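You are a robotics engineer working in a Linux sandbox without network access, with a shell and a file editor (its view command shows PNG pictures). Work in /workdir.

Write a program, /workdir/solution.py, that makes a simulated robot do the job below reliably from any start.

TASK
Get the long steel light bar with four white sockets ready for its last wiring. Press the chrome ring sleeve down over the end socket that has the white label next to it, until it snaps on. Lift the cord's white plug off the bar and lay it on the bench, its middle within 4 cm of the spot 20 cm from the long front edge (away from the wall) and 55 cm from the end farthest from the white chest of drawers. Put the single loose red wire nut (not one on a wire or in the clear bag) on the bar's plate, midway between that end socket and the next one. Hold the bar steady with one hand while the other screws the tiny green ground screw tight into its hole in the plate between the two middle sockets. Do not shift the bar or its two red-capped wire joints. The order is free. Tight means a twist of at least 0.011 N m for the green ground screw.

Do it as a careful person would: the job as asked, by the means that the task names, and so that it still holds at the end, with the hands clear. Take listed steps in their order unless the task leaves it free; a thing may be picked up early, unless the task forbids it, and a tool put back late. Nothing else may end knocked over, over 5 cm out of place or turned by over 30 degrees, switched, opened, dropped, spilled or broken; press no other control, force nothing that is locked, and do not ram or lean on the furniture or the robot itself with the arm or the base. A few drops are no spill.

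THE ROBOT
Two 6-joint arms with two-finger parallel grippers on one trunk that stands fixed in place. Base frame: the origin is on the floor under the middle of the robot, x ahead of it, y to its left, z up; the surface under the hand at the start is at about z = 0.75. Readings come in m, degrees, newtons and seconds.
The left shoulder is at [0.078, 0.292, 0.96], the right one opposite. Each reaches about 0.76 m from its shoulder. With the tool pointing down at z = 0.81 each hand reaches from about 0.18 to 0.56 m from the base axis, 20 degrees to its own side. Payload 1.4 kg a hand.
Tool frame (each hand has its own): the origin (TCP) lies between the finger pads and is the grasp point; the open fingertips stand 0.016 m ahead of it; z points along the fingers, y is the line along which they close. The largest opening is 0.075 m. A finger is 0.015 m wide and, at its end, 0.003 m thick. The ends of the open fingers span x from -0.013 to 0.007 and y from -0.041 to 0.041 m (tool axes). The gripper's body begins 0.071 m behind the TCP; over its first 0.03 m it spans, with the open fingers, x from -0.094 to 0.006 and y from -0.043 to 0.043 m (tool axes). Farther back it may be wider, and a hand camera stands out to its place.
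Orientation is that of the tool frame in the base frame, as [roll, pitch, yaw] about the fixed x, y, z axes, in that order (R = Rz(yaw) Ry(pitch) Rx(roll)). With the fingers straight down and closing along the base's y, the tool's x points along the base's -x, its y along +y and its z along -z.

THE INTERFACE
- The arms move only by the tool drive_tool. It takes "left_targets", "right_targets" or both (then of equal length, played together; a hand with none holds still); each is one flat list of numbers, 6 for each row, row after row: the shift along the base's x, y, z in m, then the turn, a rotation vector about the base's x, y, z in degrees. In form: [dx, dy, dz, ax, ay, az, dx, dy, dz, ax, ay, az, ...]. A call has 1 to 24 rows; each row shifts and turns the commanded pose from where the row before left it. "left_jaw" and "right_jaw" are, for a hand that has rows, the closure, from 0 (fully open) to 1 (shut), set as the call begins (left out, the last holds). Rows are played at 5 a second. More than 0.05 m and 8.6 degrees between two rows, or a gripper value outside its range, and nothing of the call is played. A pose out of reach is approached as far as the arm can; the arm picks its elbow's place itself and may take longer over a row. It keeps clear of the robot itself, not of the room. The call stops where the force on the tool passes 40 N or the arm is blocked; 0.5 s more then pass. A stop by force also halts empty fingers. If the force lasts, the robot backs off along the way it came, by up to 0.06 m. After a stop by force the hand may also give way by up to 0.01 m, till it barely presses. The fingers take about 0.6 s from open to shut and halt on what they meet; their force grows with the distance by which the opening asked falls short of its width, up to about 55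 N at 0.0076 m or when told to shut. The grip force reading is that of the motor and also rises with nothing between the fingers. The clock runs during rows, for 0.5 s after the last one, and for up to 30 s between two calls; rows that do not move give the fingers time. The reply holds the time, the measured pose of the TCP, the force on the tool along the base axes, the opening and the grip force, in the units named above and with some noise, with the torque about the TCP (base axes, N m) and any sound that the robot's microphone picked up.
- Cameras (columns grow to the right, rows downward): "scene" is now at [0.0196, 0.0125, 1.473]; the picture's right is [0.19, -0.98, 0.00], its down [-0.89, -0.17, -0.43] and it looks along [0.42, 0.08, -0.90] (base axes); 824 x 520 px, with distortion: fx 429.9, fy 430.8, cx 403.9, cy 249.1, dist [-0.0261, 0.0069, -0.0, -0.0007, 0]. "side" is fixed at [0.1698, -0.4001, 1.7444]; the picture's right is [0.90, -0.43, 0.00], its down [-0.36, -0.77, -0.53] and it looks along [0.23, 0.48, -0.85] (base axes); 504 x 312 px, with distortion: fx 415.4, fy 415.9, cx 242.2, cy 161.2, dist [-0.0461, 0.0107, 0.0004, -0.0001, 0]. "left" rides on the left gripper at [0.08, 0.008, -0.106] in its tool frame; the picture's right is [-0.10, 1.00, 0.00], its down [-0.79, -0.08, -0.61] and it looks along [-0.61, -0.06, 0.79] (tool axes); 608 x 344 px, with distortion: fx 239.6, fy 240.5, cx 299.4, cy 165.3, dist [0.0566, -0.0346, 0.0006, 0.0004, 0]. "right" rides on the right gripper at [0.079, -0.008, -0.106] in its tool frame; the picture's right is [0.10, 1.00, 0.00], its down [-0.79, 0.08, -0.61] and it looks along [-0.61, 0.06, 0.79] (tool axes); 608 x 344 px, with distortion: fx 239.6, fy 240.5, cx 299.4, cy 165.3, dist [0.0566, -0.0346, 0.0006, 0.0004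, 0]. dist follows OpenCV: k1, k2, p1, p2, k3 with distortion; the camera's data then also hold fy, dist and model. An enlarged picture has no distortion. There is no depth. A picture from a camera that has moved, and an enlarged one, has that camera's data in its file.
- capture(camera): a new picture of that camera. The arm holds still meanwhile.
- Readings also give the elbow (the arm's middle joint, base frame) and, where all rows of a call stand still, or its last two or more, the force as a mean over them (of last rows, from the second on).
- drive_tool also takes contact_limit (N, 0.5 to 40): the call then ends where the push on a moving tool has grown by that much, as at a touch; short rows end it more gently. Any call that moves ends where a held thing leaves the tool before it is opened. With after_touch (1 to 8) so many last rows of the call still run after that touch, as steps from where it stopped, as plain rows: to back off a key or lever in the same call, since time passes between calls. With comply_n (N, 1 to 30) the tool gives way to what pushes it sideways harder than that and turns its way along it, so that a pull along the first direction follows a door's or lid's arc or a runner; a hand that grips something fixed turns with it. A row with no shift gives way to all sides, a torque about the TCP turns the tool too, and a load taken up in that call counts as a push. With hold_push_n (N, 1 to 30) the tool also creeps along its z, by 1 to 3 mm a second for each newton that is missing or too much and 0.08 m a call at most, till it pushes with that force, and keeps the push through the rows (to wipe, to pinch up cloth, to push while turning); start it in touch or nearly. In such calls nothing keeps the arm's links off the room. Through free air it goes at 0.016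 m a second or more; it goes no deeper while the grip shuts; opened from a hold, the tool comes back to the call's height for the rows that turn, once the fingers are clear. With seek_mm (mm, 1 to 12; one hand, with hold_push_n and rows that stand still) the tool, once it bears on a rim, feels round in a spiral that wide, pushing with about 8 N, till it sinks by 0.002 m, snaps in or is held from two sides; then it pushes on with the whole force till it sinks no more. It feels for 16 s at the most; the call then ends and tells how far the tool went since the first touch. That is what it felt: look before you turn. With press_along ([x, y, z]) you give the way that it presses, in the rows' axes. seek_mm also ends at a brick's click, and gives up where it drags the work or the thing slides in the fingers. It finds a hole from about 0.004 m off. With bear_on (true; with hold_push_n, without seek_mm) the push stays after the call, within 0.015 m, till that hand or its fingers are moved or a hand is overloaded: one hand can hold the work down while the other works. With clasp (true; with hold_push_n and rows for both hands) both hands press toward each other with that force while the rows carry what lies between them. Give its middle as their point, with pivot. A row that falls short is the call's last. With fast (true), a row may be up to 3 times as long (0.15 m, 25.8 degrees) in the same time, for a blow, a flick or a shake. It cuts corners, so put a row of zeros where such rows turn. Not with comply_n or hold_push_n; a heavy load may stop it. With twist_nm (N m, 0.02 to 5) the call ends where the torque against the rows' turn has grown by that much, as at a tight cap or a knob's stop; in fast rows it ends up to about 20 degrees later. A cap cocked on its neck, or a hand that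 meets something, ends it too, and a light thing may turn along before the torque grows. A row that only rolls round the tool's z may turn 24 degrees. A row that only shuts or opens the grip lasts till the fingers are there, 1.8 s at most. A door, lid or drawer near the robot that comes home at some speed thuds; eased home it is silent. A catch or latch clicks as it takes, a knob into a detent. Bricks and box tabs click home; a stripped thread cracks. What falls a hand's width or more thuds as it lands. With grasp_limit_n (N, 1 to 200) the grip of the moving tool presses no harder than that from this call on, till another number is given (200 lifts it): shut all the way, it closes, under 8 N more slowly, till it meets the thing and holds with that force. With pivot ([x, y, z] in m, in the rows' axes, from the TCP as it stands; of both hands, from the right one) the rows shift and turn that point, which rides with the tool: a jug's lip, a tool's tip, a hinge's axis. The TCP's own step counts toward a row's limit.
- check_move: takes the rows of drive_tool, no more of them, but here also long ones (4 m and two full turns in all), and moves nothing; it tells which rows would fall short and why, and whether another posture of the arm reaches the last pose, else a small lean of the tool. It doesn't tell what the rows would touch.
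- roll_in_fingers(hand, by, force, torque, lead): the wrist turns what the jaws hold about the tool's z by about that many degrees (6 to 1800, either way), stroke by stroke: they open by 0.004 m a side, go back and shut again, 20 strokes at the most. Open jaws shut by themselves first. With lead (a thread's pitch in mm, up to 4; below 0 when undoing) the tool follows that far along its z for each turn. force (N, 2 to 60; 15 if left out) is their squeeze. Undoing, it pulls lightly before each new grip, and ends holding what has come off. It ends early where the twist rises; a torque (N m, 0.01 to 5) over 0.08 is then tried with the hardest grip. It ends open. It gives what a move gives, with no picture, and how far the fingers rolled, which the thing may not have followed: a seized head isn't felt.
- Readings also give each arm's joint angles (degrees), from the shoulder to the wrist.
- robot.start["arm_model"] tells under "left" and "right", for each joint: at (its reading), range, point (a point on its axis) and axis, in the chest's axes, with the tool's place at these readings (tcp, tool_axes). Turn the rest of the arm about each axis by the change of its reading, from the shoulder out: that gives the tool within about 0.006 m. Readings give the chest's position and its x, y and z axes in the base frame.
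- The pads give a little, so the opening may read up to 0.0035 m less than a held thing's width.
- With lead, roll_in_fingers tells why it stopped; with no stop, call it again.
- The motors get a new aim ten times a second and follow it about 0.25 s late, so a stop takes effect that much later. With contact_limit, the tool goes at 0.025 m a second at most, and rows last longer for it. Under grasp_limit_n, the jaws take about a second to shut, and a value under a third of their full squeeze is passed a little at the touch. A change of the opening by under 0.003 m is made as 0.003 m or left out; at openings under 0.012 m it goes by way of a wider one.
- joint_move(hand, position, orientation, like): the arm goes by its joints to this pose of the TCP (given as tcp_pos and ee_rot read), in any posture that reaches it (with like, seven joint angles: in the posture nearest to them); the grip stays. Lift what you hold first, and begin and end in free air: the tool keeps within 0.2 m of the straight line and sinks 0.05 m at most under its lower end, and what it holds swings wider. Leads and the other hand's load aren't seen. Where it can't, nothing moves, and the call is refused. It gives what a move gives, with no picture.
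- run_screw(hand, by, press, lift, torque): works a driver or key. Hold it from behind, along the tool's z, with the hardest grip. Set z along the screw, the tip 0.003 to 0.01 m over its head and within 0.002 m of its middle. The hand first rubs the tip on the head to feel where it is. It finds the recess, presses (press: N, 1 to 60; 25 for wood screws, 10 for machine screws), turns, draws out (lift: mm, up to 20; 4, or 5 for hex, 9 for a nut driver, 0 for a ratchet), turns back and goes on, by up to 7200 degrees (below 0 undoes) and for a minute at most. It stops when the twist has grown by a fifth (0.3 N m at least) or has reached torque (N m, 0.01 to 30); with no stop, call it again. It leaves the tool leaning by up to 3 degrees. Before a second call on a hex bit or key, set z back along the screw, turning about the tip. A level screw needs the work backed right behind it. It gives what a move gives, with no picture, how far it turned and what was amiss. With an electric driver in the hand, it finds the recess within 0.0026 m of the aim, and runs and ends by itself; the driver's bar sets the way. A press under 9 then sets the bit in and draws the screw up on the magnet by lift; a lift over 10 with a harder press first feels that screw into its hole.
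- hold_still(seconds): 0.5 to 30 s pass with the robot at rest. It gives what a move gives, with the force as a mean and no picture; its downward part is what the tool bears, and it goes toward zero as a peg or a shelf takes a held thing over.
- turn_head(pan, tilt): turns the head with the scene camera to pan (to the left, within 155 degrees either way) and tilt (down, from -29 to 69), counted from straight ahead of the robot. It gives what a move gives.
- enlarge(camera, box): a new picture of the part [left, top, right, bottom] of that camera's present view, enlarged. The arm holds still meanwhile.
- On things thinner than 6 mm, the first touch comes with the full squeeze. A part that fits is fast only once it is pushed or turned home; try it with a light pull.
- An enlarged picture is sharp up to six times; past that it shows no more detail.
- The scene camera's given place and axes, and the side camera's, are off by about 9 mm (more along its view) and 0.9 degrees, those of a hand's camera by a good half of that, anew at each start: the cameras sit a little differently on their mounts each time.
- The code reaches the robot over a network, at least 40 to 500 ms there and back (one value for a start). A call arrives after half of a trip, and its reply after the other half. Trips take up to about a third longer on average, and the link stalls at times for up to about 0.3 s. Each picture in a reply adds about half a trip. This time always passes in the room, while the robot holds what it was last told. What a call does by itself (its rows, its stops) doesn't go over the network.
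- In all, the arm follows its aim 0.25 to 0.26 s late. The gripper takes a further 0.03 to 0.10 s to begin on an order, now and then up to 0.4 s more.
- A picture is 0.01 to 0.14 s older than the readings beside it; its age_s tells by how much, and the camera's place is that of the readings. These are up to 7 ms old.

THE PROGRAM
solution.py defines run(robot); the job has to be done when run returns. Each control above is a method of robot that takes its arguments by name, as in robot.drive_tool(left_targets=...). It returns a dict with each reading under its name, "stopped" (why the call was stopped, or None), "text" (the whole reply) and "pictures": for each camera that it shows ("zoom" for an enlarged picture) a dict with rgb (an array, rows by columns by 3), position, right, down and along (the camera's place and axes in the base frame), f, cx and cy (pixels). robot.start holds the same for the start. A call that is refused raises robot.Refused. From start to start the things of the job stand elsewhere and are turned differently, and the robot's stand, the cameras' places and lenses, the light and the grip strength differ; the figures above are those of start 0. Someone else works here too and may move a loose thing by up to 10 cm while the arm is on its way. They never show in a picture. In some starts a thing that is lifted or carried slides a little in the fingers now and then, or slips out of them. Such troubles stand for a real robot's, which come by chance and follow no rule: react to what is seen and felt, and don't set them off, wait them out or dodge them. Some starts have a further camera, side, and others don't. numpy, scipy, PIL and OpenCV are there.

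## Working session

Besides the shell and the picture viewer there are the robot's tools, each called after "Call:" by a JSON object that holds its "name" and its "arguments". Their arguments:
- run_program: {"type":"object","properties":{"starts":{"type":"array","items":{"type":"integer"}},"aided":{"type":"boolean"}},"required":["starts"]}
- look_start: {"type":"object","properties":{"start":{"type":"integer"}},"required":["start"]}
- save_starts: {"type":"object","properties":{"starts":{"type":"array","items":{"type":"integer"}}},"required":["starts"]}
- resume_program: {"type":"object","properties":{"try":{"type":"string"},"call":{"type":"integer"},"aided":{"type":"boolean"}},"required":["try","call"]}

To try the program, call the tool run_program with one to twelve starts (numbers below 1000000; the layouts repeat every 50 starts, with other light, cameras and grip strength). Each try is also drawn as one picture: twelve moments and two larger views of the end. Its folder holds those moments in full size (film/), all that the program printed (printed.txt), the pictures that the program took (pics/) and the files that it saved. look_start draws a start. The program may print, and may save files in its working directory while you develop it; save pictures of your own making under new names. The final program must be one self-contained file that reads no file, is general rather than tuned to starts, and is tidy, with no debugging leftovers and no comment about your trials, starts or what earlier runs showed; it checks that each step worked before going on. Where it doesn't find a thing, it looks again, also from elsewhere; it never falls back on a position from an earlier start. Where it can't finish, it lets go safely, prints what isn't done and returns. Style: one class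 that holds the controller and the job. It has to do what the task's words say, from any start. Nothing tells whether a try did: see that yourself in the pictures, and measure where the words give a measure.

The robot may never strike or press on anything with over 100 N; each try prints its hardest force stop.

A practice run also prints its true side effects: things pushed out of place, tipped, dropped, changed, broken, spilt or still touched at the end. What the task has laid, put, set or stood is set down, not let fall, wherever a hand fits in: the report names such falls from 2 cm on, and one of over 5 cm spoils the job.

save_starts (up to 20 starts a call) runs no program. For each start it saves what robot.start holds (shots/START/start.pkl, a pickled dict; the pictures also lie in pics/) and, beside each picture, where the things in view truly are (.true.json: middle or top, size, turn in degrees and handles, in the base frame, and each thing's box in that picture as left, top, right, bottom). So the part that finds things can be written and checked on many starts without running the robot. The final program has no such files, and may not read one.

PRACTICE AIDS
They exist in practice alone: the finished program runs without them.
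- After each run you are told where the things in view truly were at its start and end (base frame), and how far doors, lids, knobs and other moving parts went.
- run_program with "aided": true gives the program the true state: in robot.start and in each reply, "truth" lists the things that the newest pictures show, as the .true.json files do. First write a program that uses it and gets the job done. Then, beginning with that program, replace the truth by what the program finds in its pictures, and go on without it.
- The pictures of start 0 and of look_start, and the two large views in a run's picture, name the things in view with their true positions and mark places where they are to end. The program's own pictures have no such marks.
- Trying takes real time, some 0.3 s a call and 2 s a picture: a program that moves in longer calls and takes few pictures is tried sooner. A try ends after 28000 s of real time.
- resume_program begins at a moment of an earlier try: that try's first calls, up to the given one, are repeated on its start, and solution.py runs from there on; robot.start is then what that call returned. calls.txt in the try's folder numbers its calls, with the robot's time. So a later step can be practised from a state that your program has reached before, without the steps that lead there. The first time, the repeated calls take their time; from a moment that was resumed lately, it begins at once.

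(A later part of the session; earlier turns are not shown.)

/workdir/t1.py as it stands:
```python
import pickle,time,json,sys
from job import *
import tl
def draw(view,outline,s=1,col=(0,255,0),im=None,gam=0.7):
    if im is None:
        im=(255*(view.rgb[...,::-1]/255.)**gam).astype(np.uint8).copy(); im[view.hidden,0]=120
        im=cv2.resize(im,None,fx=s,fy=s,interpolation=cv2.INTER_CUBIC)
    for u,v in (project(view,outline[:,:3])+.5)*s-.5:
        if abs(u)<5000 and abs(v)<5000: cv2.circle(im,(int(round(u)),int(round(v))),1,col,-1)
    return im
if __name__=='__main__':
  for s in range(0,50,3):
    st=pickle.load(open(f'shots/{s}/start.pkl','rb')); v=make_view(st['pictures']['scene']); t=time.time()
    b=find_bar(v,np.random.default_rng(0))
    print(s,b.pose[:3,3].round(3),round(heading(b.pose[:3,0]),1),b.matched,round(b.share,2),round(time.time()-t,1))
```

```bash
cd /workdir; sed -n 940,1400p job.py; cat dev.py; cat ed.py; cat t13.py; cat t15.py
```

```text
            return view
        truly = np.linalg.inv(result.motion) @ pose
        gain = doubt @ jacobian.T @ np.linalg.inv(jacobian @ doubt @ jacobian.T)
        for _ in range(3):
            arm.errors = arm.errors + gain @ difference(truly, self.pose(arm))
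        arm.doubt = np.linalg.inv(np.linalg.inv(doubt) + 0.2 * jacobian.T @ result.information @ jacobian)
        arm.seen_at = self.angles(arm) - arm.errors[:6]
        view.pose, view.located = self.pose(arm) @ arm.mount, True
        return view

    def head_view(self, at, zoom):
        """A picture from the head as it looks at the work, enlarged round a point and set right by the bar."""
        view = self.enlarged("scene", self.head, at, zoom)
        view.pose = self.head.pose
        if self.bar is not None:
            best = best_fit(view, bar_outline, [self.bar], np.diag([3, 3, 0, 0, 0, 8]) * MM, self.random, 4000, 1)
            if best.matched > 100 and best.share > 0.5:
                view.pose = np.linalg.inv(best.motion) @ view.pose
        return view

    def turn_head(self, pan, tilt):
        self.call("turn_head", pan=pan, tilt=tilt)
        return make_view(self.robot.capture(camera="scene")["pictures"]["scene"])

    # ------------------------------------------------------------ finding things

    def find_the_bar(self):
        """Finds the bar, which from then on is the frame for the head's camera and both hands."""
        for pan, tilt, aside in ((0, 62, 0.44), (0, 52, 0.5), (20, 58, 0.5), (-20, 58, 0.5)):
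            for arm in (self.left, self.right):
                self.park(arm, aside)
            self.gaze, self.head = dict(pan=pan, tilt=tilt), self.turn_head(pan, tilt)
            rough = find_bar(self.head, self.random).pose
            self.overview = self.head_view(rough[:3, 3], 2.2)
            poses = [rough @ rigid(turn=about_z(way)) for way in (0, 180)]
            best = best_fit(self.overview, bar_outline, poses, np.diag([2, 2, 5, 15, 15, 8]) * MM, self.random, 6000, 1)
            if best.matched > 300 and best.share > 0.55:
                self.bar = rigid([*best.pose[:2, 3], BENCH], about_z(heading(best.pose[:3, 0])))
                self.head.pose = self.overview.pose = self.bar @ np.linalg.inv(best.pose) @ self.overview.pose
                return
        raise Failed("the light bar isn't to be seen")

    def find_the_spot(self):
        """Measures the plug's spot from the bench's edges, which show to either side of the robot."""
        views, spread = [self.head], np.diag([12, 12, 8, 15, 15, 15]) * MM
        for aside in (0.44, 0.25):
            for arm, pan in ((self.left, 50), (self.right, -50)):
                self.park(arm, aside)
                view = self.turn_head(pan, 54)
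                best = best_fit(view, bar_outline, [self.bar], spread, self.random, 30000, 1)
                if best.matched > 120:
                    view.pose = self.bar @ np.linalg.inv(best.pose) @ view.pose
                    views.append(view)
            self.call("turn_head", **self.gaze)
            self.spot = find_spot(views)
            if self.spot is not None:
                return
        raise Failed("the bench's edges aren't to be seen")

    def find_nut(self, view, near, reach, _):
        """The pose of the loose wire nut, or None. Those on wires and in the bag lie in pairs."""
        nuts = find_nuts(view)

        def merit(nut):
            paired = any(0 < size(nut.pose[:3, 3] - other.pose[:3, 3]) < 0.035 for other in nuts)
            return nut.share + 0.2 * nut.upright - 0.3 * paired

        free = [nut for nut in nuts if size(nut.pose[:3, 3] - near) < reach
                and size((nut.pose[:3, 3] - self.right.points[0])[:2]) < 0.66
                and all(size(nut.pose[:3, 3] - other) > 0.014 for other in self.other_nuts)]
        loose = max(free, key=merit, default=None)
        if loose is None or not self.other_nuts and merit(loose) < 0.8:
            return None
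        self.other_nuts = self.other_nuts or [nut.pose[:3, 3] for nut in nuts if nut is not loose]
        return loose.pose

    def seek(self, thing):
        """Looks for a thing with the head and then, from several sides, with its hand."""
        arm, known = thing.arm, thing.pose is not None
        near = (thing.pose if known else self.bar)[:3, 3]
        self.park(arm)
        for zoom, reach in ((4, 0.14), (2.2, 0.4), (1.4, 0.55))[0 if known else 1:]:
            found = thing.find(self.head_view(near, zoom), near, reach, self.random)
            if found is not None:
                thing.pose = found
                return
        for aside in (0, -0.1, 0.1):
            bearing = self.bearing(arm, near) + 200 * aside
            tip = near + aside * level(bearing + 90) - 0.05 * level(bearing)
            self.travel(arm, self.overhead(arm, tool_at(tip, self.bearing(arm, tip))), OPEN)
            found = thing.find(self.locate(arm), near, 0.25, self.random)
            if found is not None:
                thing.pose = found
                return
        raise Failed(f"the {thing.name} isn't to be seen")

    def close_in(self, thing, grasp, width, heights, least=0):
        """Brings the open fingers down to the last of these heights over their grasp, following the thing."""
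        arm = thing.arm
        for _ in range(6):
            self.travel(arm, self.in_reach(arm, grasp(thing.pose), heights[0], least), width)
            for height in heights[1:]:
                self.locate(arm)
                place = thing.pose[:3, 3]
                seen = thing.find(self.look(arm, place, thing.zoom), place, 0.04, self.random)
                if seen is None:
                    self.seek(thing)
                    break
                thing.pose = seen
                if size((seen[:3, 3] - place)[:2]) > 0.012:
                    break
                goal = self.in_reach(arm, grasp(seen), height)
                if size(difference(goal, self.pose(arm))[:3]) > 0.03:
                    self.move(arm, rigid(4 * MM * UP) @ goal, step=0.01)
                self.settle(arm, goal, 1.2 * MM, 1.5 * MM + 0.1 * height)
            else:
                return
        raise Failed(f"the hand can't get at the {thing.name}")

    def on_bar(self, point):
        return put(np.linalg.inv(self.bar), point)

    # ------------------------------------------------------------ the plug

    def draw_through(self, along):
        """Draws the plug by its cord along the plate, from this place to beyond the leads that arch over it."""
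        arm, yaw = self.left, heading(self.bar[:3, 0])
        grip_at = -38 * MM if along > 0.05 else min(along - 0.145, -0.135)
        cord = put(self.bar, [grip_at, -0.033, PLATE])
        self.travel(arm, self.in_reach(arm, tool_at(cord, yaw), 0.06), 0.02)
        for height in (0.028, 0.012, 1.5 * MM):
            self.locate(arm)
            seen = find_cord(self.look(arm, cord, 2.5), self.bar, grip_at)
            if seen is None and height > 0.02:
                raise Slipped("the cord isn't to be seen on the plate")
            cord = cord if seen is None else seen
            self.settle(arm, self.in_reach(arm, tool_at(cord, yaw), height), 1.3 * MM, 1.5 * MM + 0.1 * height)
        self.grip(arm, 20, 2.5 * MM, 9 * MM)
        end = grip_at - (along - PAST_THE_LEADS) - 5 * MM
        for x, z in ((grip_at - 4 * MM, 0.015), (grip_at - 0.025, 0.016), (end, 0.016), (end, 0.005)):
            if x >= end:
                goal = self.in_reach(arm, tool_at(put(self.bar, [x, -0.038, z]), yaw))
                if self.move(arm, goal, step=0.006)["stopped"]:
                    raise Failed("the plug is caught")
        self.release(arm, 0.02)

    def carry_plug(self):
        """Lifts the plug, carries it low over the cord and lays it on its spot."""
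        arm = self.left

        def grasp(plug):
            yaw = heading(plug[:3, 0])
            yaw += 180 * (abs(wrap(yaw - self.bearing(arm, plug[:3, 3]))) > 105)
            away = self.on_bar(plug[:3, 3])[1] > -0.06
            return tool_at(plug[:3, 3] - 3.5 * MM * UP, yaw, 5 * away, yaw + 90)

        self.close_in(self.plug, grasp, 0.032, (0.06, 0.02, 0))
        self.grip(arm, 25, 0.017, 0.028)
        start, middle = self.pose(arm), self.plug.pose[:3, 3]
        turn = np.radians(wrap(self.bearing(arm, self.spot) - 80 - yaw_of(start)))
        way = self.spot + PLUG_MIDDLE * UP - middle
        for share, height in ((0, 0.032), (0.1, 0.032), (0.5, 0.032), (1, 0.025), (1, 0.004)):
            goal = motion(np.r_[share * way, 0, 0, share * turn], middle) @ start
            self.move(arm, self.in_reach(arm, goal, height), step=0.008)
        self.locate(arm)
        self.lower(arm, TIP * UP, tip_of(goal) - MM * UP, 2 * MM, 5 * MM)
        self.release(arm, 0.042)
        self.plug.pose = rigid(self.spot + PLUG_MIDDLE * UP)

    def lay_plug(self):
        """One round of work on the plug; tells whether it was found lying on its spot."""
        if self.spot is None:
            self.find_the_spot()
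        self.ready(self.left)
        self.seek(self.plug)
        middle = self.plug.pose[:3, 3]
        if size((middle - self.spot)[:2]) < 0.022:
            return True
        along, across, _ = self.on_bar(middle)
        if along > PAST_THE_LEADS + 0.014 and abs(across) < 0.06:
            self.draw_through(along)
            self.plug.pose = self.bar @ rigid([PAST_THE_LEADS, -0.02, PLUG_MIDDLE], about_z(45))
        else:
            self.carry_plug()
        return False

    # ------------------------------------------------------------ the ground screw

    def hold_bar(self):
        """Takes the bar's front flange in the right hand and bears down on it."""
        arm = self.right
        grasp = tool_at(put(self.bar, FLANGE), heading(self.bar[:3, 0]))
        self.travel(arm, self.in_reach(arm, grasp, 0.07), 0.016)
        self.locate(arm)
        self.move(arm, self.in_reach(arm, grasp, 0.024), step=0.01)
        for height in (0.011, 0.003):
            self.locate(arm)
            self.settle(arm, self.in_reach(arm, grasp, height), MM, 1.5 * MM)
        self.grip(arm, 25, 0.5 * MM, 5 * MM)
        self.play(arm, [STILL] * 10, hold_push_n=8, bear_on=True)

    def measure_screw(self, guess, depth=2 * MM, lean=0.01):
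        """The pose of the screw's top near a guess, which may be so far off in depth and lean, or None."""
        return fit_screw(self.look(self.left, guess[:3, 3], 8), guess, depth, lean, self.random)

    def pick_screw(self, lean):
        """Takes the standing screw by its head; gives the pose of its top in the tool's frame."""
        arm = self.left

        def grasp(screw):
            place = screw[:3, 3] - 2.7 * MM * UP
            pose = self.in_reach(arm, tool_at(place, self.bearing(arm, place) - 105, lean), least=5)
            return rigid(place - put(pose, PINCH)) @ pose

        self.close_in(self.screw, grasp, 0.016, (0.052, 0.02, 0.008), least=12)
        for _ in range(8):
            seen = self.measure_screw(rigid(self.screw.pose[:3, 3]))
            if seen is None:
                raise Slipped("the screw isn't standing between the fingers")
            self.screw.pose = seen
            target = put(grasp(seen), PINCH)
            miss = put(self.pose(arm), PINCH) - target
            if abs(miss[2]) < 1.2 * MM and size(miss[:2]) < 1.8 * MM:
                break
            if miss[2] < 1.2 * MM:
                self.rise(arm, 3 * MM)
            self.lower(arm, PINCH, target + 0.8 * MM * UP, 0.7 * MM, 0.6 * MM)
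            self.play(arm, [STILL] * 6)
        self.grip(arm, 30, 5 * MM, 9.5 * MM)
        held = np.linalg.inv(self.pose(arm)) @ self.screw.pose
        return rigid(held[:3, 3] * [1, 0, 1], spin([0, np.arctan2(held[0, 2], held[2, 2]), 0]))

    def turn_screw(self, point, yaw, **options):
        """Turns the left hand about the upright through a point that rides with it, to this yaw on the bar."""
        pose = self.pose(self.left)
        turn = wrap(yaw + heading(self.bar[:3, 0]) - yaw_of(pose))
        angles = np.radians(np.linspace(0, turn, int(abs(turn) / 12) + 2)[1:])
        goals = [motion(np.r_[0, 0, 0, 0, 0, angle], put(pose, point)) @ pose for angle in angles]
        return self.move(self.left, *goals, step=0.02, rest=2, **options)

    def thread_holds(self):
        """Pulls lightly on the screw: a thread that has caught keeps the hand down."""
        arm, start = self.left, self.tip(self.left)[2]
        for _ in range(7):
            self.play(arm, [np.r_[MM * UP, 0, 0, 0]] * 4 + [STILL] * 2)
            if self.tip(arm)[2] > start + 3.5 * MM:
                return False
        self.play(arm, [np.r_[-2 * MM * UP, 0, 0, 0]] * 7)
        return True

    def start_screw(self, lean):
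        """Brings the screw to its hole and turns it there till the thread catches."""
        arm, hole, yaw = self.left, put(self.bar, GROUND_HOLE), heading(self.bar[:3, 0]) + STROKE[0] + 6
        held = self.pick_screw(lean)
        point = put(held, -SCREW_HEIGHT * UP)

        def over(place, height):
            pose = tool_at(place, yaw, lean)
            return self.in_reach(arm, rigid(place - put(pose, point)) @ pose, height)

        self.withdraw(arm, 0.034)
        seen = self.measure_screw(self.pose(arm) @ held, 0, 0.1)
        behind = put(self.bar, [GROUND_HOLE[0] + 0.01, 0.045, 0])
        self.swing(arm, self.in_reach(arm, over(behind, 0.032), least=8))
        self.withdraw(arm, 0.036)
        self.swing(arm, over(hole, 0.028))
        self.screw.pose = rigid(hole)
        self.locate(arm)
        self.move(arm, over(hole, 0.016), step=0.006)
        seen = self.measure_screw(self.pose(arm) @ held, 0, 0.1)
        for forth, aside in ((0, 0), (0, 0), (0.7, 0), (-0.7, 0), (0, 0.7), (0, -0.7), (1.3, 0), (-1.3, 0)):
            aim = hole + about_z(yaw) @ [forth, aside, 0] * MM
            self.locate(arm)
            self.settle(arm, over(aim, 0.008), MM, 2 * MM)
            for height, pace in ((3.5 * MM, MM), (1.5 * MM, 0.5 * MM), (0, 0.5 * MM)):
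                self.locate(arm)
                self.lower(arm, point, aim + height * UP, pace, 0.4 * MM)
            self.play(arm, [np.r_[-0.5 * MM * UP, 0, 0, 0]] * 10 + [STILL])
            self.turn_screw(point, STROKE[1] - 2)
            if self.thread_holds():
                return
            self.play(arm, [np.r_[2 * MM * UP, 0, 0, 0]] * 3)
            self.turn_screw(point, STROKE[0] + 6)
        raise Failed("the screw's thread doesn't catch")

    def tighten_screw(self, lean):
        """Turns the screw stroke by stroke, with a new grip each time, till it stops the hand twice."""
        arm, hole, misses = self.left, put(self.bar, GROUND_HOLE), 0
        ready = tool_at(hole + 8 * MM * UP, heading(self.bar[:3, 0]) + STROKE[0], lean)
        for _ in range(30):
            self.release(arm, 0.018)
            self.play(arm, [np.r_[2 * MM * UP, 0, 0, 0]] * 6)
            back = np.radians(wrap(yaw_of(self.pose(arm)) - yaw_of(ready)))
< truncated lines 294-343 >
...e)) for place in (tip, tip + 0.05 * UP, top + 0.02 * UP)]
            return tool_at(tip, places[0][1], self.least_lean(arm, places))

        self.close_in(self.sleeve, grasp, OPEN, (0.06, 0.012, 0))
        self.grip(arm, 35, 0.044, 0.053)
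        held = np.linalg.inv(self.pose(arm)) @ self.sleeve.pose
        turn = about_z(self.bearing(arm, top) - yaw_of(self.pose(arm)))
        self.move(arm, self.in_reach(arm, self.pose(arm), SOCKET_TOP + 0.016), step=0.008)
        for height in (0.012, 0.005):
            self.move(arm, self.in_reach(arm, rigid(top, turn) @ np.linalg.inv(held), height), step=0.008)
            self.locate(arm)
            guess = self.pose(arm) @ held
            seen = self.measure_sleeve(self.look(arm, guess[:3, 3], 2), guess)
            if seen is not None:
                held = np.linalg.inv(self.pose(arm)) @ seen
        self.settle(arm, self.in_reach(arm, rigid(top, turn) @ np.linalg.inv(held), 0.005), MM, 3 * MM)
        self.locate(arm)
        snapped = False
        for _ in range(45):
            miss = put(self.pose(arm), held[:3, 3]) - seat
            steer = np.clip(-0.5 * miss[:2], -MM, MM) * (miss[2] > 6 * MM)
            reply = self.play(arm, [np.r_[steer, -2 * MM, 0, 0, 0] / 4] * 4 + [STILL])
            snapped = "snap" in reply["text"]
            if snapped or reply["stopped"] or miss[2] < -6 * MM:
                break
        self.play(arm, [np.r_[-MM * UP, 0, 0, 0]] * 8 + [STILL])
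        self.play(arm, [np.r_[2 * MM * UP, 0, 0, 0]] * 7 + [STILL])
        self.release(arm, OPEN)
        self.withdraw(arm, 0.08)
        self.locate(arm)
        seen = self.measure_sleeve(self.look(arm, seat, 2), rigid(seat))
        return snapped and seen is not None and size(seen[:3, 3] - seat) < 4 * MM

    # ------------------------------------------------------------ the wire nut

    def place_nut(self):
        """One round of work on the wire nut; tells whether it was found on its spot."""
        arm, spot = self.right, put(self.bar, NUT_SPOT)
        self.ready(arm)
        self.seek(self.nut)
        if size((self.nut.pose[:3, 3] - spot)[:2]) < 0.012:
            return True

        def grasp(nut):
            yaw, upright = self.bearing(arm, nut[:3, 3]), nut[2, 2] > 0.7
            tip = np.r_[nut[:2, 3], BENCH + (0.009 if upright else 0.003)]
            lean = self.least_lean(arm, [(tip, yaw), (spot + 0.03 * UP, self.bearing(arm, spot))])
            return tool_at(tip, yaw if upright else yaw + wrap(heading(nut[:3, 2]) - yaw, 180), lean)

        self.close_in(self.nut, grasp, 0.034, (0.06, 0.022, 0))
        self.grip(arm, 15, 6 * MM, 16 * MM)
        start, foot = self.pose(arm), np.r_[self.nut.pose[:2, 3], BENCH]
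        turn = np.radians(wrap(self.bearing(arm, spot) - yaw_of(start)))
        for share, height in ((0, 0.028), (0.1, 0.02), (1, 0.018)):
            goal = motion(np.r_[share * (spot - foot), 0, 0, share * turn], foot) @ start
            self.move(arm, self.in_reach(arm, goal, height), step=0.008)
        self.nut.pose = rigid(spot + NUT_HEIGHT / 2 * UP)
        self.locate(arm)
        self.settle(arm, self.in_reach(arm, goal, 0.006), 1.5 * MM, 2 * MM)
        self.lower(arm, TIP * UP, tip_of(goal) - 0.5 * MM * UP, MM, 2 * MM)
        self.release(arm, 0.034)
        return False

    # ------------------------------------------------------------ the job

    def ready(self, arm):
        """Makes sure that this hand's camera is calibrated and that the other hand is out of its way."""
        self.park(self.right if arm is self.left else self.left)
        if not arm.calibrated:
            self.calibrate(arm)

    def attempt(self, step, rounds):
        """Repeats a step till it finds its work done; gives the last trouble if it doesn't."""
        trouble = "it doesn't end up where it belongs"
        for _ in range(rounds):
            try:
                if step():
                    return None
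            except (Failed, self.robot.Refused) as error:
                trouble = str(error)
                for arm in (self.left, self.right):
                    if arm.holds or self.tip(arm)[2] < BENCH + 0.05:
                        self.let_go(arm)
        return trouble

    def run(self):
        try:
            self.find_the_bar()
        except Failed as error:
            print(f"Nothing is done: {error}.")
            return
        for task, step, rounds in (("The plug isn't laid on its spot", self.lay_plug, 7),
                                   ("The ground screw isn't screwed tight", self.drive_screw, 3),
                                   ("The sleeve isn't snapped on", self.press_sleeve, 4),
                                   ("The wire nut isn't on the plate", self.place_nut, 5)):
            trouble = self.attempt(step, rounds)
            if trouble:
                print(f"{task}: {trouble}.")
        for arm in (self.left, self.right):
            self.park(arm)


def run(robot):
    Job(robot).run()
import sys,pickle,time,os,glob,hashlib,traceback
sys.path.insert(0,'/workdir')
import job
from job import *
from t1 import draw
np.set_printoptions(precision=1,suppress=True,linewidth=200,legacy='1.25')
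LAST={}; CUR=[None]
LOG=open('log.txt','a') if os.getcwd()!='/workdir' else sys.stdout
def log(*a): print(*a,file=LOG,flush=True)
def say(*a): print(*a); LOG is sys.stdout or log(*a)
_fit=job.fit
def fit2(*a,**k):
    r=_fit(*a,**k); LAST['fit']=r; return r
job.fit=fit2
_best=job.best_fit
def best2(view,outline_of,*a,**k):
    r=_best(view,outline_of,*a,**k); j=CUR[0]; LAST['best']=r
    if j is not None and j.bar is not None:
        j.snap(view,outline_of.__name__[:-8],outline_of(r.pose,view))
        log(f'  fit#{j.n}',outline_of.__name__[:-8],r.matched,round(r.share,2),j.B(r.pose[:3,3]),'yaw',round(wrap(heading(r.pose[:3,0])-heading(j.bar[:3,0]))),'tilt',round(np.degrees(np.arccos(min(1,r.pose[2,2])))))
    return r
job.best_fit=best2
_cord=job.find_cord
def cord2(view,bar,along):
    r=_cord(view,bar,along); j=CUR[0]
    if j: j.snap(view,'cord',pts=None if r is None else r+3*MM*UP); log(f'  cord#{j.n}',None if r is None else j.B(r))
    return r
job.find_cord=cord2
_nuts=job.find_nuts
def nuts2(view):
    r=_nuts(view); j=CUR[0]
    if j: j.snap(view,'nuts',pts=[n.pose[:3,3] for n in r] or None); log(f'  nuts#{j.n}',[(j.B(n.pose[:3,3]).tolist(),int(n.upright),round(n.share,2)) for n in r[:4]])
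    return r
job.find_nuts=nuts2
_screw=job.find_screw
def screw2(view,*a):
    r=_screw(view,*a); j=CUR[0]
    if j: j.snap(view,'speck',pts=None if r is None else r[:3,3]); log(f'  speck#{j.n}',None if r is None else j.B(r[:3,3]))
    return r
job.find_screw=screw2
_line=job.strongest_line
def line2(*a):
    r=_line(*a); log('  line',round(heading(r[0]),2),round(r[1],4),round(r[2],1)); return r
job.strongest_line=line2
TRACE='find_the_bar find_the_spot calibrate seek close_in draw_through carry_plug lay_plug hold_bar pick_screw start_screw tighten_screw drive_screw press_sleeve place_nut let_go thread_holds grip release lower settle turn_screw measure_screw rise withdraw'.split()
BIG='lay_plug drive_screw press_sleeve place_nut'.split()
class Dev(Job):
    n=0; goal=None; PICS=True
    def B(s,p): return (s.on_bar(p)*1000).round(1)
    def snap(s,view,tag,outline=None,pts=None):
        s.n+=1
        im=draw(view,np.zeros((0,7)) if outline is None else outline)
        if pts is not None:
            for u,v in project(view,np.atleast_2d(pts)):
                if abs(u)<5000 and abs(v)<5000: cv2.drawMarker(im,(int(round(u)),int(round(v))),(255,0,255),cv2.MARKER_CROSS,12,1)
        cv2.imwrite(f'd{s.n:03d}_{tag}.jpg',im)
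        if tag!='loc' or not view.located: pickle.dump((view,s.bar),open(f'd{s.n:03d}_{tag}.pkl','wb'))
    def locate(s,arm,view=None):
        t=time.time(); v=super().locate(arm,view); r=LAST['fit']
        log(f'  locate#{s.n+1}',arm.name,'' if v.located else 'FAILED',r.matched,round(r.share,2),'tw',(r.twist[:3]*1000).round(1),np.degrees(r.twist[3:]).round(1),'tip',s.B(s.tip(arm)),round(time.time()-t,1))
        s.snap(v,'loc',bar_outline(s.bar,v)); return v
    def call(s,control,**k):
        r=super().call(control,**k); b=brief(r)
        if r.get('stopped') or 'heard' in r['text']: log('  !! call',s.calls,r.get('stopped'),'|',b)
        return r
    def state(s,arm): 
        P=s.pose(arm); return f"{arm.name[0].upper()} tip {s.B(s.tip(arm))} yaw {wrap(yaw_of(P)-heading(s.bar[:3,0])):.0f} lean {np.degrees(np.arccos(min(1,-P[2,2]))):.0f} w {1000*float(s.read(arm,'width')):.1f} Fz {s.read(arm,'ft_force')[2]}"
    def __init__(s,robot):
        super().__init__(robot); s.calls=0; s.robot=Proxy(robot,s); CUR[0]=s; s.truth={}; s.note(robot.start)
    def note(s,r):
        for t in r.get('truth',[]) or []:
            if t['name'] in NAMES and 'centre' in t: s.truth[t['name']]=t
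    def T(s,name):
        t=s.truth.get(name); b=s.truth.get('vanity light bar')
        if not t or not b: return None
        if not hasattr(s,'tb'): s.tb=rigid(np.r_[b['centre'][:2],.75]+[-.00025,.0005,0],about_z(-84.2))
        return (put(np.linalg.inv(s.tb),t['centre'])*1000).round().astype(int).tolist(),t.get('yaw'),t.get('tilt')
    def dump(s):
        os.makedirs('st',exist_ok=True)
        d={k:v for k,v in s.__dict__.items() if k not in('robot','goal','plug','screw','sleeve','nut')}
        d['poses']={k:getattr(s,k).pose for k in('plug','screw','sleeve','nut')}
        d['now']={k:v for k,v in s.now.items() if k not in('pictures','truth')}
        class P(pickle.Pickler):
            def persistent_id(self,o):
                if isinstance(o,np.ndarray) and o.size>100000:
                    if id(o) not in HEAVY:
                        f=f'/workdir/heavy/{hashlib.md5(o.tobytes()).hexdigest()}.npy'; HEAVY[id(o)]=(o,f)
                        if not os.path.exists(f): np.save(f,o)
                    return HEAVY[id(o)][1]
        with open(f'st/{s.calls}.pkl','wb') as f: P(f).dump(d)
    @classmethod
    def load(c,robot,run,call,start=None):
        class U(pickle.Unpickler):
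            def persistent_load(self,f): return np.load(f)
        s=c.__new__(c); d=U(open(glob.glob(f'/workdir/runs/{run:03d}_start{"*" if start is None else start}/st/{call}.pkl')[0],'rb')).load()
        poses=d.pop('poses'); s.__dict__.update(d); s.name_things()
        for k,p in poses.items(): getattr(s,k).pose=p
        s.robot=Proxy(robot,s); CUR[0]=s; return s
    def mark(s,tag): s.dump(); say('== MARK',tag,s.calls)
HEAVY={}
NAMES={'green ground screw':'screw','extension cord plug':'plug','spare wire nut':'nut','chrome socket sleeve':'sleeve','vanity light bar':'bar'}
def traced(name):
    def f(s,*a,**k):
        c=s.calls; t0=time.time(); arm=a[0] if a and hasattr(a[0],'lens') else (a[0].arm if a and hasattr(a[0],'arm') else s.left)
        if name not in('grip','release','lower','settle','turn_screw','measure_screw','rise','withdraw'): log(f'> {name} @{c}',getattr(a[0],'name','') if a else '')
        try: r=getattr(Job,name)(s,*a,**k)
        except Exception as e:
            (say if name in BIG else log)(f'< {name} @{c}-{s.calls} RAISED',repr(e)); raise
        extra=''
        if name in('lower','settle'): extra='miss '+str(((put(s.pose(arm),a[1])-a[2]) if name=='lower' else s.tip(arm)-tip_of(a[1]))*1000)
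        if name in('turn_screw','thread_holds','pick_screw'): extra=str(s.T('green ground screw'))
        if name=='measure_screw' and r is not None:
            h=np.linalg.inv(s.pose(arm))@r; extra=f"in tool {h[:3,3]*1000} pitch {np.degrees(np.arctan2(h[0,2],-h[2,2])):.0f} roll {np.degrees(np.arcsin(h[1,2])):.0f} truth {s.T('green ground screw')}"; r0=r
        if name=='pick_screw': extra+=f' held {r[:3,3]*1000} pitch {np.degrees(np.arctan2(r[0,2],-r[2,2])):.0f}'
        if name in('seek','close_in'): extra=f"at {s.B(a[0].pose[:3,3])} truth {[s.T(n) for n,m in NAMES.items() if m in a[0].name]}"
        if name=='find_the_spot': extra=f'spot {s.B(s.spot)} (true {put(np.linalg.inv(TB),[.315,.19,.75])*1000})'
        shown=r['stopped'] if isinstance(r,dict) else ('' if isinstance(r,np.ndarray) else round(r*1000,1) if isinstance(r,float) else r)
        if name in BIG: say(f'< {name} @{c}-{s.calls}',shown,f'{time.time()-t0:.0f}s')
        else: log(f'< {name} @{c}-{s.calls}',shown,s.state(arm) if s.bar is not None else '',extra)
        return r
    return f
for n in TRACE: setattr(Dev,n,traced(n))
class Proxy:
    def __init__(s,r,j): s.r=r; s.j=j; s.start=r.start; s.Refused=getattr(r,'Refused',Exception)
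    def __getattr__(s,n):
        def f(**k):
            s.j.dump(); out=getattr(s.r,n)(**k); s.j.calls+=1; s.j.note(out); return out
        return f
TB=rigid([0.50675,0.0695,0.75],about_z(-84.2))
def brief(r):
    keys=('time_s','left_','right_','chest','head')
    return ' | '.join(l for l in r['text'].split('\n') if not l.startswith(keys))[:400]
def sub(old,new,f='job.py'):
    s=open(f).read(); assert s.count(old)==1,(s.count(old),old); open(f,'w').write(s.replace(old,new))
def between(a,b,new,f='job.py'):
    s=open(f).read(); assert s.count(a)==1,(s.count(a),a); i=s.index(a); j=s.index(b,i); open(f,'w').write(s[:i]+new+s[j:])
import sys
from dev import *
run,start,a,b=map(int,sys.argv[1:5]); side=sys.argv[5] if len(sys.argv)>5 else 'left'
class R: start={}
for c in range(a,b+1):
    try: j=Dev.load(R,run,c,start)
    except Exception as e: continue
    arm=getattr(j,side)
    print(c,j.state(arm),'F',j.read(arm,'ft_force'),'T',j.read(arm,'wrist_torque').round(2).tolist(),'q',j.read(arm,'joint angles')[JOINTS],(j.now.get('stopped') or '')[:20])
import sys,re
from dev import *
run=int(sys.argv[1])
class U(pickle.Unpickler):
    def persistent_load(self,f): return None
def points(j,arm):
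    q=j.angles(arm); pose=np.eye(4); P=[]
    for p,a,ang in zip(arm.points,arm.axes,q-arm.zero):
        P.append(put(pose,p)); pose=pose@motion(np.r_[0,0,0,ang*a],p)
    return np.array(P)+arm.errors[6:]
for start in map(int,sys.argv[2:]):
    d=f'runs/{run:03d}_start{start}'; n=max(int(os.path.basename(f)[:-4]) for f in glob.glob(d+'/st/*.pkl'))
    last=None; out=[]; near=[]; t0=None; sw=None
    for c in range(n+1):
        if not os.path.exists(f'{d}/st/{c}.pkl'): continue
        j=Job.__new__(Job); j.__dict__.update(U(open(f'{d}/st/{c}.pkl','rb')).load())
        t=j.truth.get('vanity light bar')
        if t is None or j.bar is None: continue
        cur=np.r_[np.array(t['centre'][:2])*1000,t['yaw']]
        if t0 is None: t0=cur
        if last is None or (cur!=last).any(): out.append(f'{c}:{(cur-t0).round(1).tolist()}')
        last=cur
        P=points(j,j.left); shade=put(j.bar,[-.112,.140,.357])
        h=min(size((p-shade)[:2]) for p in P[3:]); k=3+np.argmin([size((p-shade)[:2]) for p in P[3:]])
        if h<.125: near.append((c,round(h*1000),round(P[k][2]*1000),int(k)))
    print(start,'bar',' '.join(out)); 
    near.sort(key=lambda e:size([e[1],max(0,1050-e[2])])); print('  lamp',near[:14])
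```

```bash
cd /workdir; sed -n 1225,1290p job.py
```

```text
    def tighten_screw(self, lean):
        """Turns the screw stroke by stroke, with a new grip each time, till it stops the hand twice."""
        arm, hole, misses = self.left, put(self.bar, GROUND_HOLE), 0
        ready = tool_at(hole + 8 * MM * UP, heading(self.bar[:3, 0]) + STROKE[0], lean)
        for _ in range(30):
            self.release(arm, 0.018)
            self.play(arm, [np.r_[2 * MM * UP, 0, 0, 0]] * 6)
            back = np.radians(wrap(yaw_of(self.pose(arm)) - yaw_of(ready)))
            self.move(arm, *[motion(np.r_[0, 0, 0, 0, 0, share * back], hole) @ ready
                             for share in (0.8, 0.6, 0.4, 0.2, 0)], step=0.02)
            self.locate(arm)
            self.lower(arm, PINCH, hole + (1.8 + 4 * np.sin(np.radians(lean))) * MM * UP, MM, MM)
            try:
                self.grip(arm, 15, 5 * MM, 9.5 * MM)
                if all(self.turn_screw(PINCH, STROKE[1], twist_nm=0.04)["stopped"] for _ in range(2)):
                    self.release(arm, 0.018)
                    return
            except Slipped:
                misses += 1
                if misses == 4:
                    raise
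        raise Failed("the screw doesn't come tight")

    def drive_screw(self):
        """Screws the ground screw in while the other hand holds the bar; tells whether it sits tight."""
        for arm in (self.left, self.right):
            self.ready(arm)
        self.seek(self.screw)
        hole, yaw = put(self.bar, GROUND_HOLE), heading(self.bar[:3, 0])
        lean = self.least_lean(self.left, [(hole + 0.012 * UP, yaw + angle) for angle in np.linspace(*STROKE, 5)])
        self.hold_bar()
        self.start_screw(lean)
        self.tighten_screw(lean)
        self.rise(self.left, 5 * MM)
        self.locate(self.left)
        top = self.measure_screw(rigid(hole + 3.2 * MM * UP))
        self.withdraw(self.left)
        self.release(self.right, 0.016)
        self.withdraw(self.right)
        return top is not None and size(top[:3, 3] - hole) < 5 * MM

    # ------------------------------------------------------------ the sleeve

    def measure_sleeve(self, view, guess):
        """The sleeve's pose near a guess, or None."""
        best = best_fit(view, sleeve_outline, [guess], np.diag([3, 3, 3, 60, 60, 0]) * MM, self.random, 6000, 1.5)
        return best.pose if best.matched > 50 and best.share > 0.45 else None

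    def press_sleeve(self):
        """Carries the sleeve to the socket by the label and presses it down; tells whether it snapped on."""
        arm, seat = self.right, put(self.bar, SLEEVE_SEAT)
        top = put(self.bar, [SOCKETS[3], 0, SOCKET_TOP])
        self.ready(arm)
        self.seek(self.sleeve)

        def grasp(sleeve):
            tip = sleeve[:3, 3] + 7 * MM * UP
            places = [(place, self.bearing(arm, place)) for place in (tip, tip + 0.05 * UP, top + 0.02 * UP)]
            return tool_at(tip, places[0][1], self.least_lean(arm, places))

        self.close_in(self.sleeve, grasp, OPEN, (0.06, 0.012, 0))
        self.grip(arm, 35, 0.044, 0.053)
        held = np.linalg.inv(self.pose(arm)) @ self.sleeve.pose
        turn = about_z(self.bearing(arm, top) - yaw_of(self.pose(arm)))
        self.move(arm, self.in_reach(arm, self.pose(arm), SOCKET_TOP + 0.016), step=0.008)
        for height in (0.012, 0.005):
```

```bash
cd /workdir; for s in 4; do echo == $s; sed -n '/MARK plug/,$p' runs/039_start$s/log.txt | cut -c1-220; done
```

```text
== 4
== MARK plug 85
> drive_screw @85 
> calibrate @85 right
< withdraw @85-85 None R tip [ 473.8 -323.7  198.9] yaw 54 lean 0 w 75.0 Fz -0.2 
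  locate#21 right  259 0.58 tw [-15.9  15.7   4.6] [ 2.4 -2.4 -2.3] tip [125.9  -4.1 110.2] 2.5
< calibrate @85-88 None R tip [125.9  -4.1 110.2] yaw 100 lean 22 w 75.0 Fz -1.8 
> seek @88 ground screw
  fit#22 bar 392 0.66 [-1.9  1.2  0. ] yaw 0 tilt 0
  speck#23 [-143.   77.    6.]
< seek @88-89 None L tip [-401.9 -237.7  195.9] yaw 114 lean 1 w 42.1 Fz -1.8 at [-143.   77.    6.] truth [([-143, 78, 3], -90.0, 0)]
> hold_bar @89 
< withdraw @89-89 None R tip [125.9  -4.1 110.2] yaw 100 lean 22 w 75.0 Fz -1.8 
  locate#24 right  94 0.64 tw [-5.1 -0.8  1. ] [0.1 0.8 0.3] tip [184.6 -46.1  80.1] 1.1
  locate#25 right  89 0.65 tw [-1.4  0.9 -0.1] [-0.2  0.  -0.1] tip [185.5 -48.1  27. ] 1.2
< settle @94-97 True R tip [185.2 -52.5  12.8] yaw 0 lean 1 w 15.8 Fz 2.5 miss [-0.3 -0.2  0.3]
  locate#26 right  86 0.64 tw [-0.4  0.2 -0.1] [-0.2 -0.1 -0. ] tip [185.  -52.1  12.7] 1.2
< settle @98-104 True R tip [185.2 -52.    3.4] yaw 0 lean 1 w 15.8 Fz 0.7 miss [ 0.2 -0.2 -1.1]
< grip @104-105 None R tip [185.2 -52.2   3.9] yaw 0 lean 0 w 1.9 Fz 0.8 
< hold_bar @89-106 None L tip [-402.4 -237.1  197.4] yaw 114 lean 1 w 42.1 Fz -1.5 
> start_screw @106 
> pick_screw @106 
> close_in @106 ground screw
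< withdraw @106-106 None L tip [-402.4 -237.1  197.4] yaw 114 lean 1 w 42.1 Fz -1.5 
  locate#27 left  130 0.64 tw [ 1.3  1.4 -2.2] [ 0.1 -0.1 -0.1] tip [-135.6   79.5   62.5] 1.7
  speck#28 [-144.3   78.2    6. ]
< settle @112-113 True L tip [-143.5   77.4   26.8] yaw -30 lean 10 w 15.0 Fz 0.0 miss [-0.2  0.4  3.3]
  locate#29 left  108 0.59 tw [ 2.  -0.4 -0.4] [-0.   0.1 -0. ] tip [-143.6   76.7   27.1] 1.7
  speck#30 [-143.8   78.4    6. ]
< settle @115-119 True L tip [-142.6   76.9   11.8] yaw -30 lean 10 w 15.0 Fz 1.1 miss [-0.8  0.1  0.4]
< close_in @106-119 None L tip [-142.6   76.9   11.8] yaw -30 lean 10 w 15.0 Fz 1.1 at [-143.8   78.4    6. ] truth [([-143, 78, 3], -90.0, 0)]
  fit#31 screw 76 0.79 [-142.8   78.6    5.8] yaw 114 tilt 0
< measure_screw @119-120  L tip [-142.2   78.6   11.6] yaw -30 lean 10 w 15.0 Fz 1.1 in tool [ 1.2 -1.  21.6] pitch -7 roll 7 truth ([-143, 78, 3], -90.0, 0)
< lower @120-131 -1.2 L tip [-141.1   78.3    2.9] yaw -30 lean 10 w 15.0 Fz 1.1 miss [ 0.5 -0.3 -1.2]
  fit#32 screw 74 0.77 [-142.3   79.6    7.1] yaw 114 tilt 0
< measure_screw @132-133  L tip [-140.8   79.8    3. ] yaw -30 lean 10 w 15.0 Fz 1.0 in tool [ 0.7 -0.5 11.6] pitch -7 roll 7 truth ([-143, 78, 3], -90.0, 0)
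< rise @133-135 None L tip [-141.9   76.7    8.6] yaw -30 lean 10 w 15.0 Fz 0.1 
< lower @135-139 -1.8 L tip [-141.8   75.1    3.7] yaw -30 lean 9 w 15.0 Fz -0.5 miss [-3.8  0.4 -1.8]
  fit#33 screw 74 0.77 [-142.2   79.7    7.3] yaw 114 tilt 0
< measure_screw @140-141  L tip [-141.    77.7    4.8] yaw -30 lean 9 w 15.0 Fz -0.3 in tool [ 1.7  1.4 13.4] pitch -7 roll 6 truth ([-143, 78, 3], -90.0, 0)
< grip @141-142 RAISED Slipped("the left hand's grip has missed")
< pick_screw @106-142 RAISED Slipped("the left hand's grip has missed")
< start_screw @106-142 RAISED Slipped("the left hand's grip has missed")
< drive_screw @85-142 RAISED Slipped("the left hand's grip has missed")
> let_go @142 left
< release @142-143 None L tip [-140.6   78.6    9.1] yaw -30 lean 10 w 14.1 Fz 1.0 
< rise @143-145 None L tip [-140.5   79.9   19.2] yaw -30 lean 10 w 14.1 Fz 0.5 
< withdraw @143-147 None L tip [-140.2   81.7   63.4] yaw -31 lean 14 w 14.1 Fz 0.3 
< let_go @142-147 None L tip [-140.2   81.7   63.4] yaw -31 lean 14 w 14.1 Fz 0.3 
> let_go @147 right
< release @147-148 None R tip [184.5 -50.8   0.3] yaw 0 lean 1 w 15.7 Fz 10.7 
< rise @148-159 None R tip [184.2 -52.4  10.5] yaw 0 lean 1 w 15.8 Fz -1.1 
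< withdraw @148-160 None R tip [184.9 -50.9  59. ] yaw 0 lean 5 w 15.8 Fz -0.2 
< let_go @147-160 None R tip [184.9 -50.9  59. ] yaw 0 lean 5 w 15.8 Fz -0.2 
the left hand's grip has missed
== MARK screw 160
< withdraw @160-160 None L tip [-140.2   81.3   64.2] yaw -31 lean 14 w 14.1 Fz -0.2 
< withdraw @163-163 None R tip [184.8 -51.   59.3] yaw 0 lean 5 w 15.8 Fz -1.0 
```

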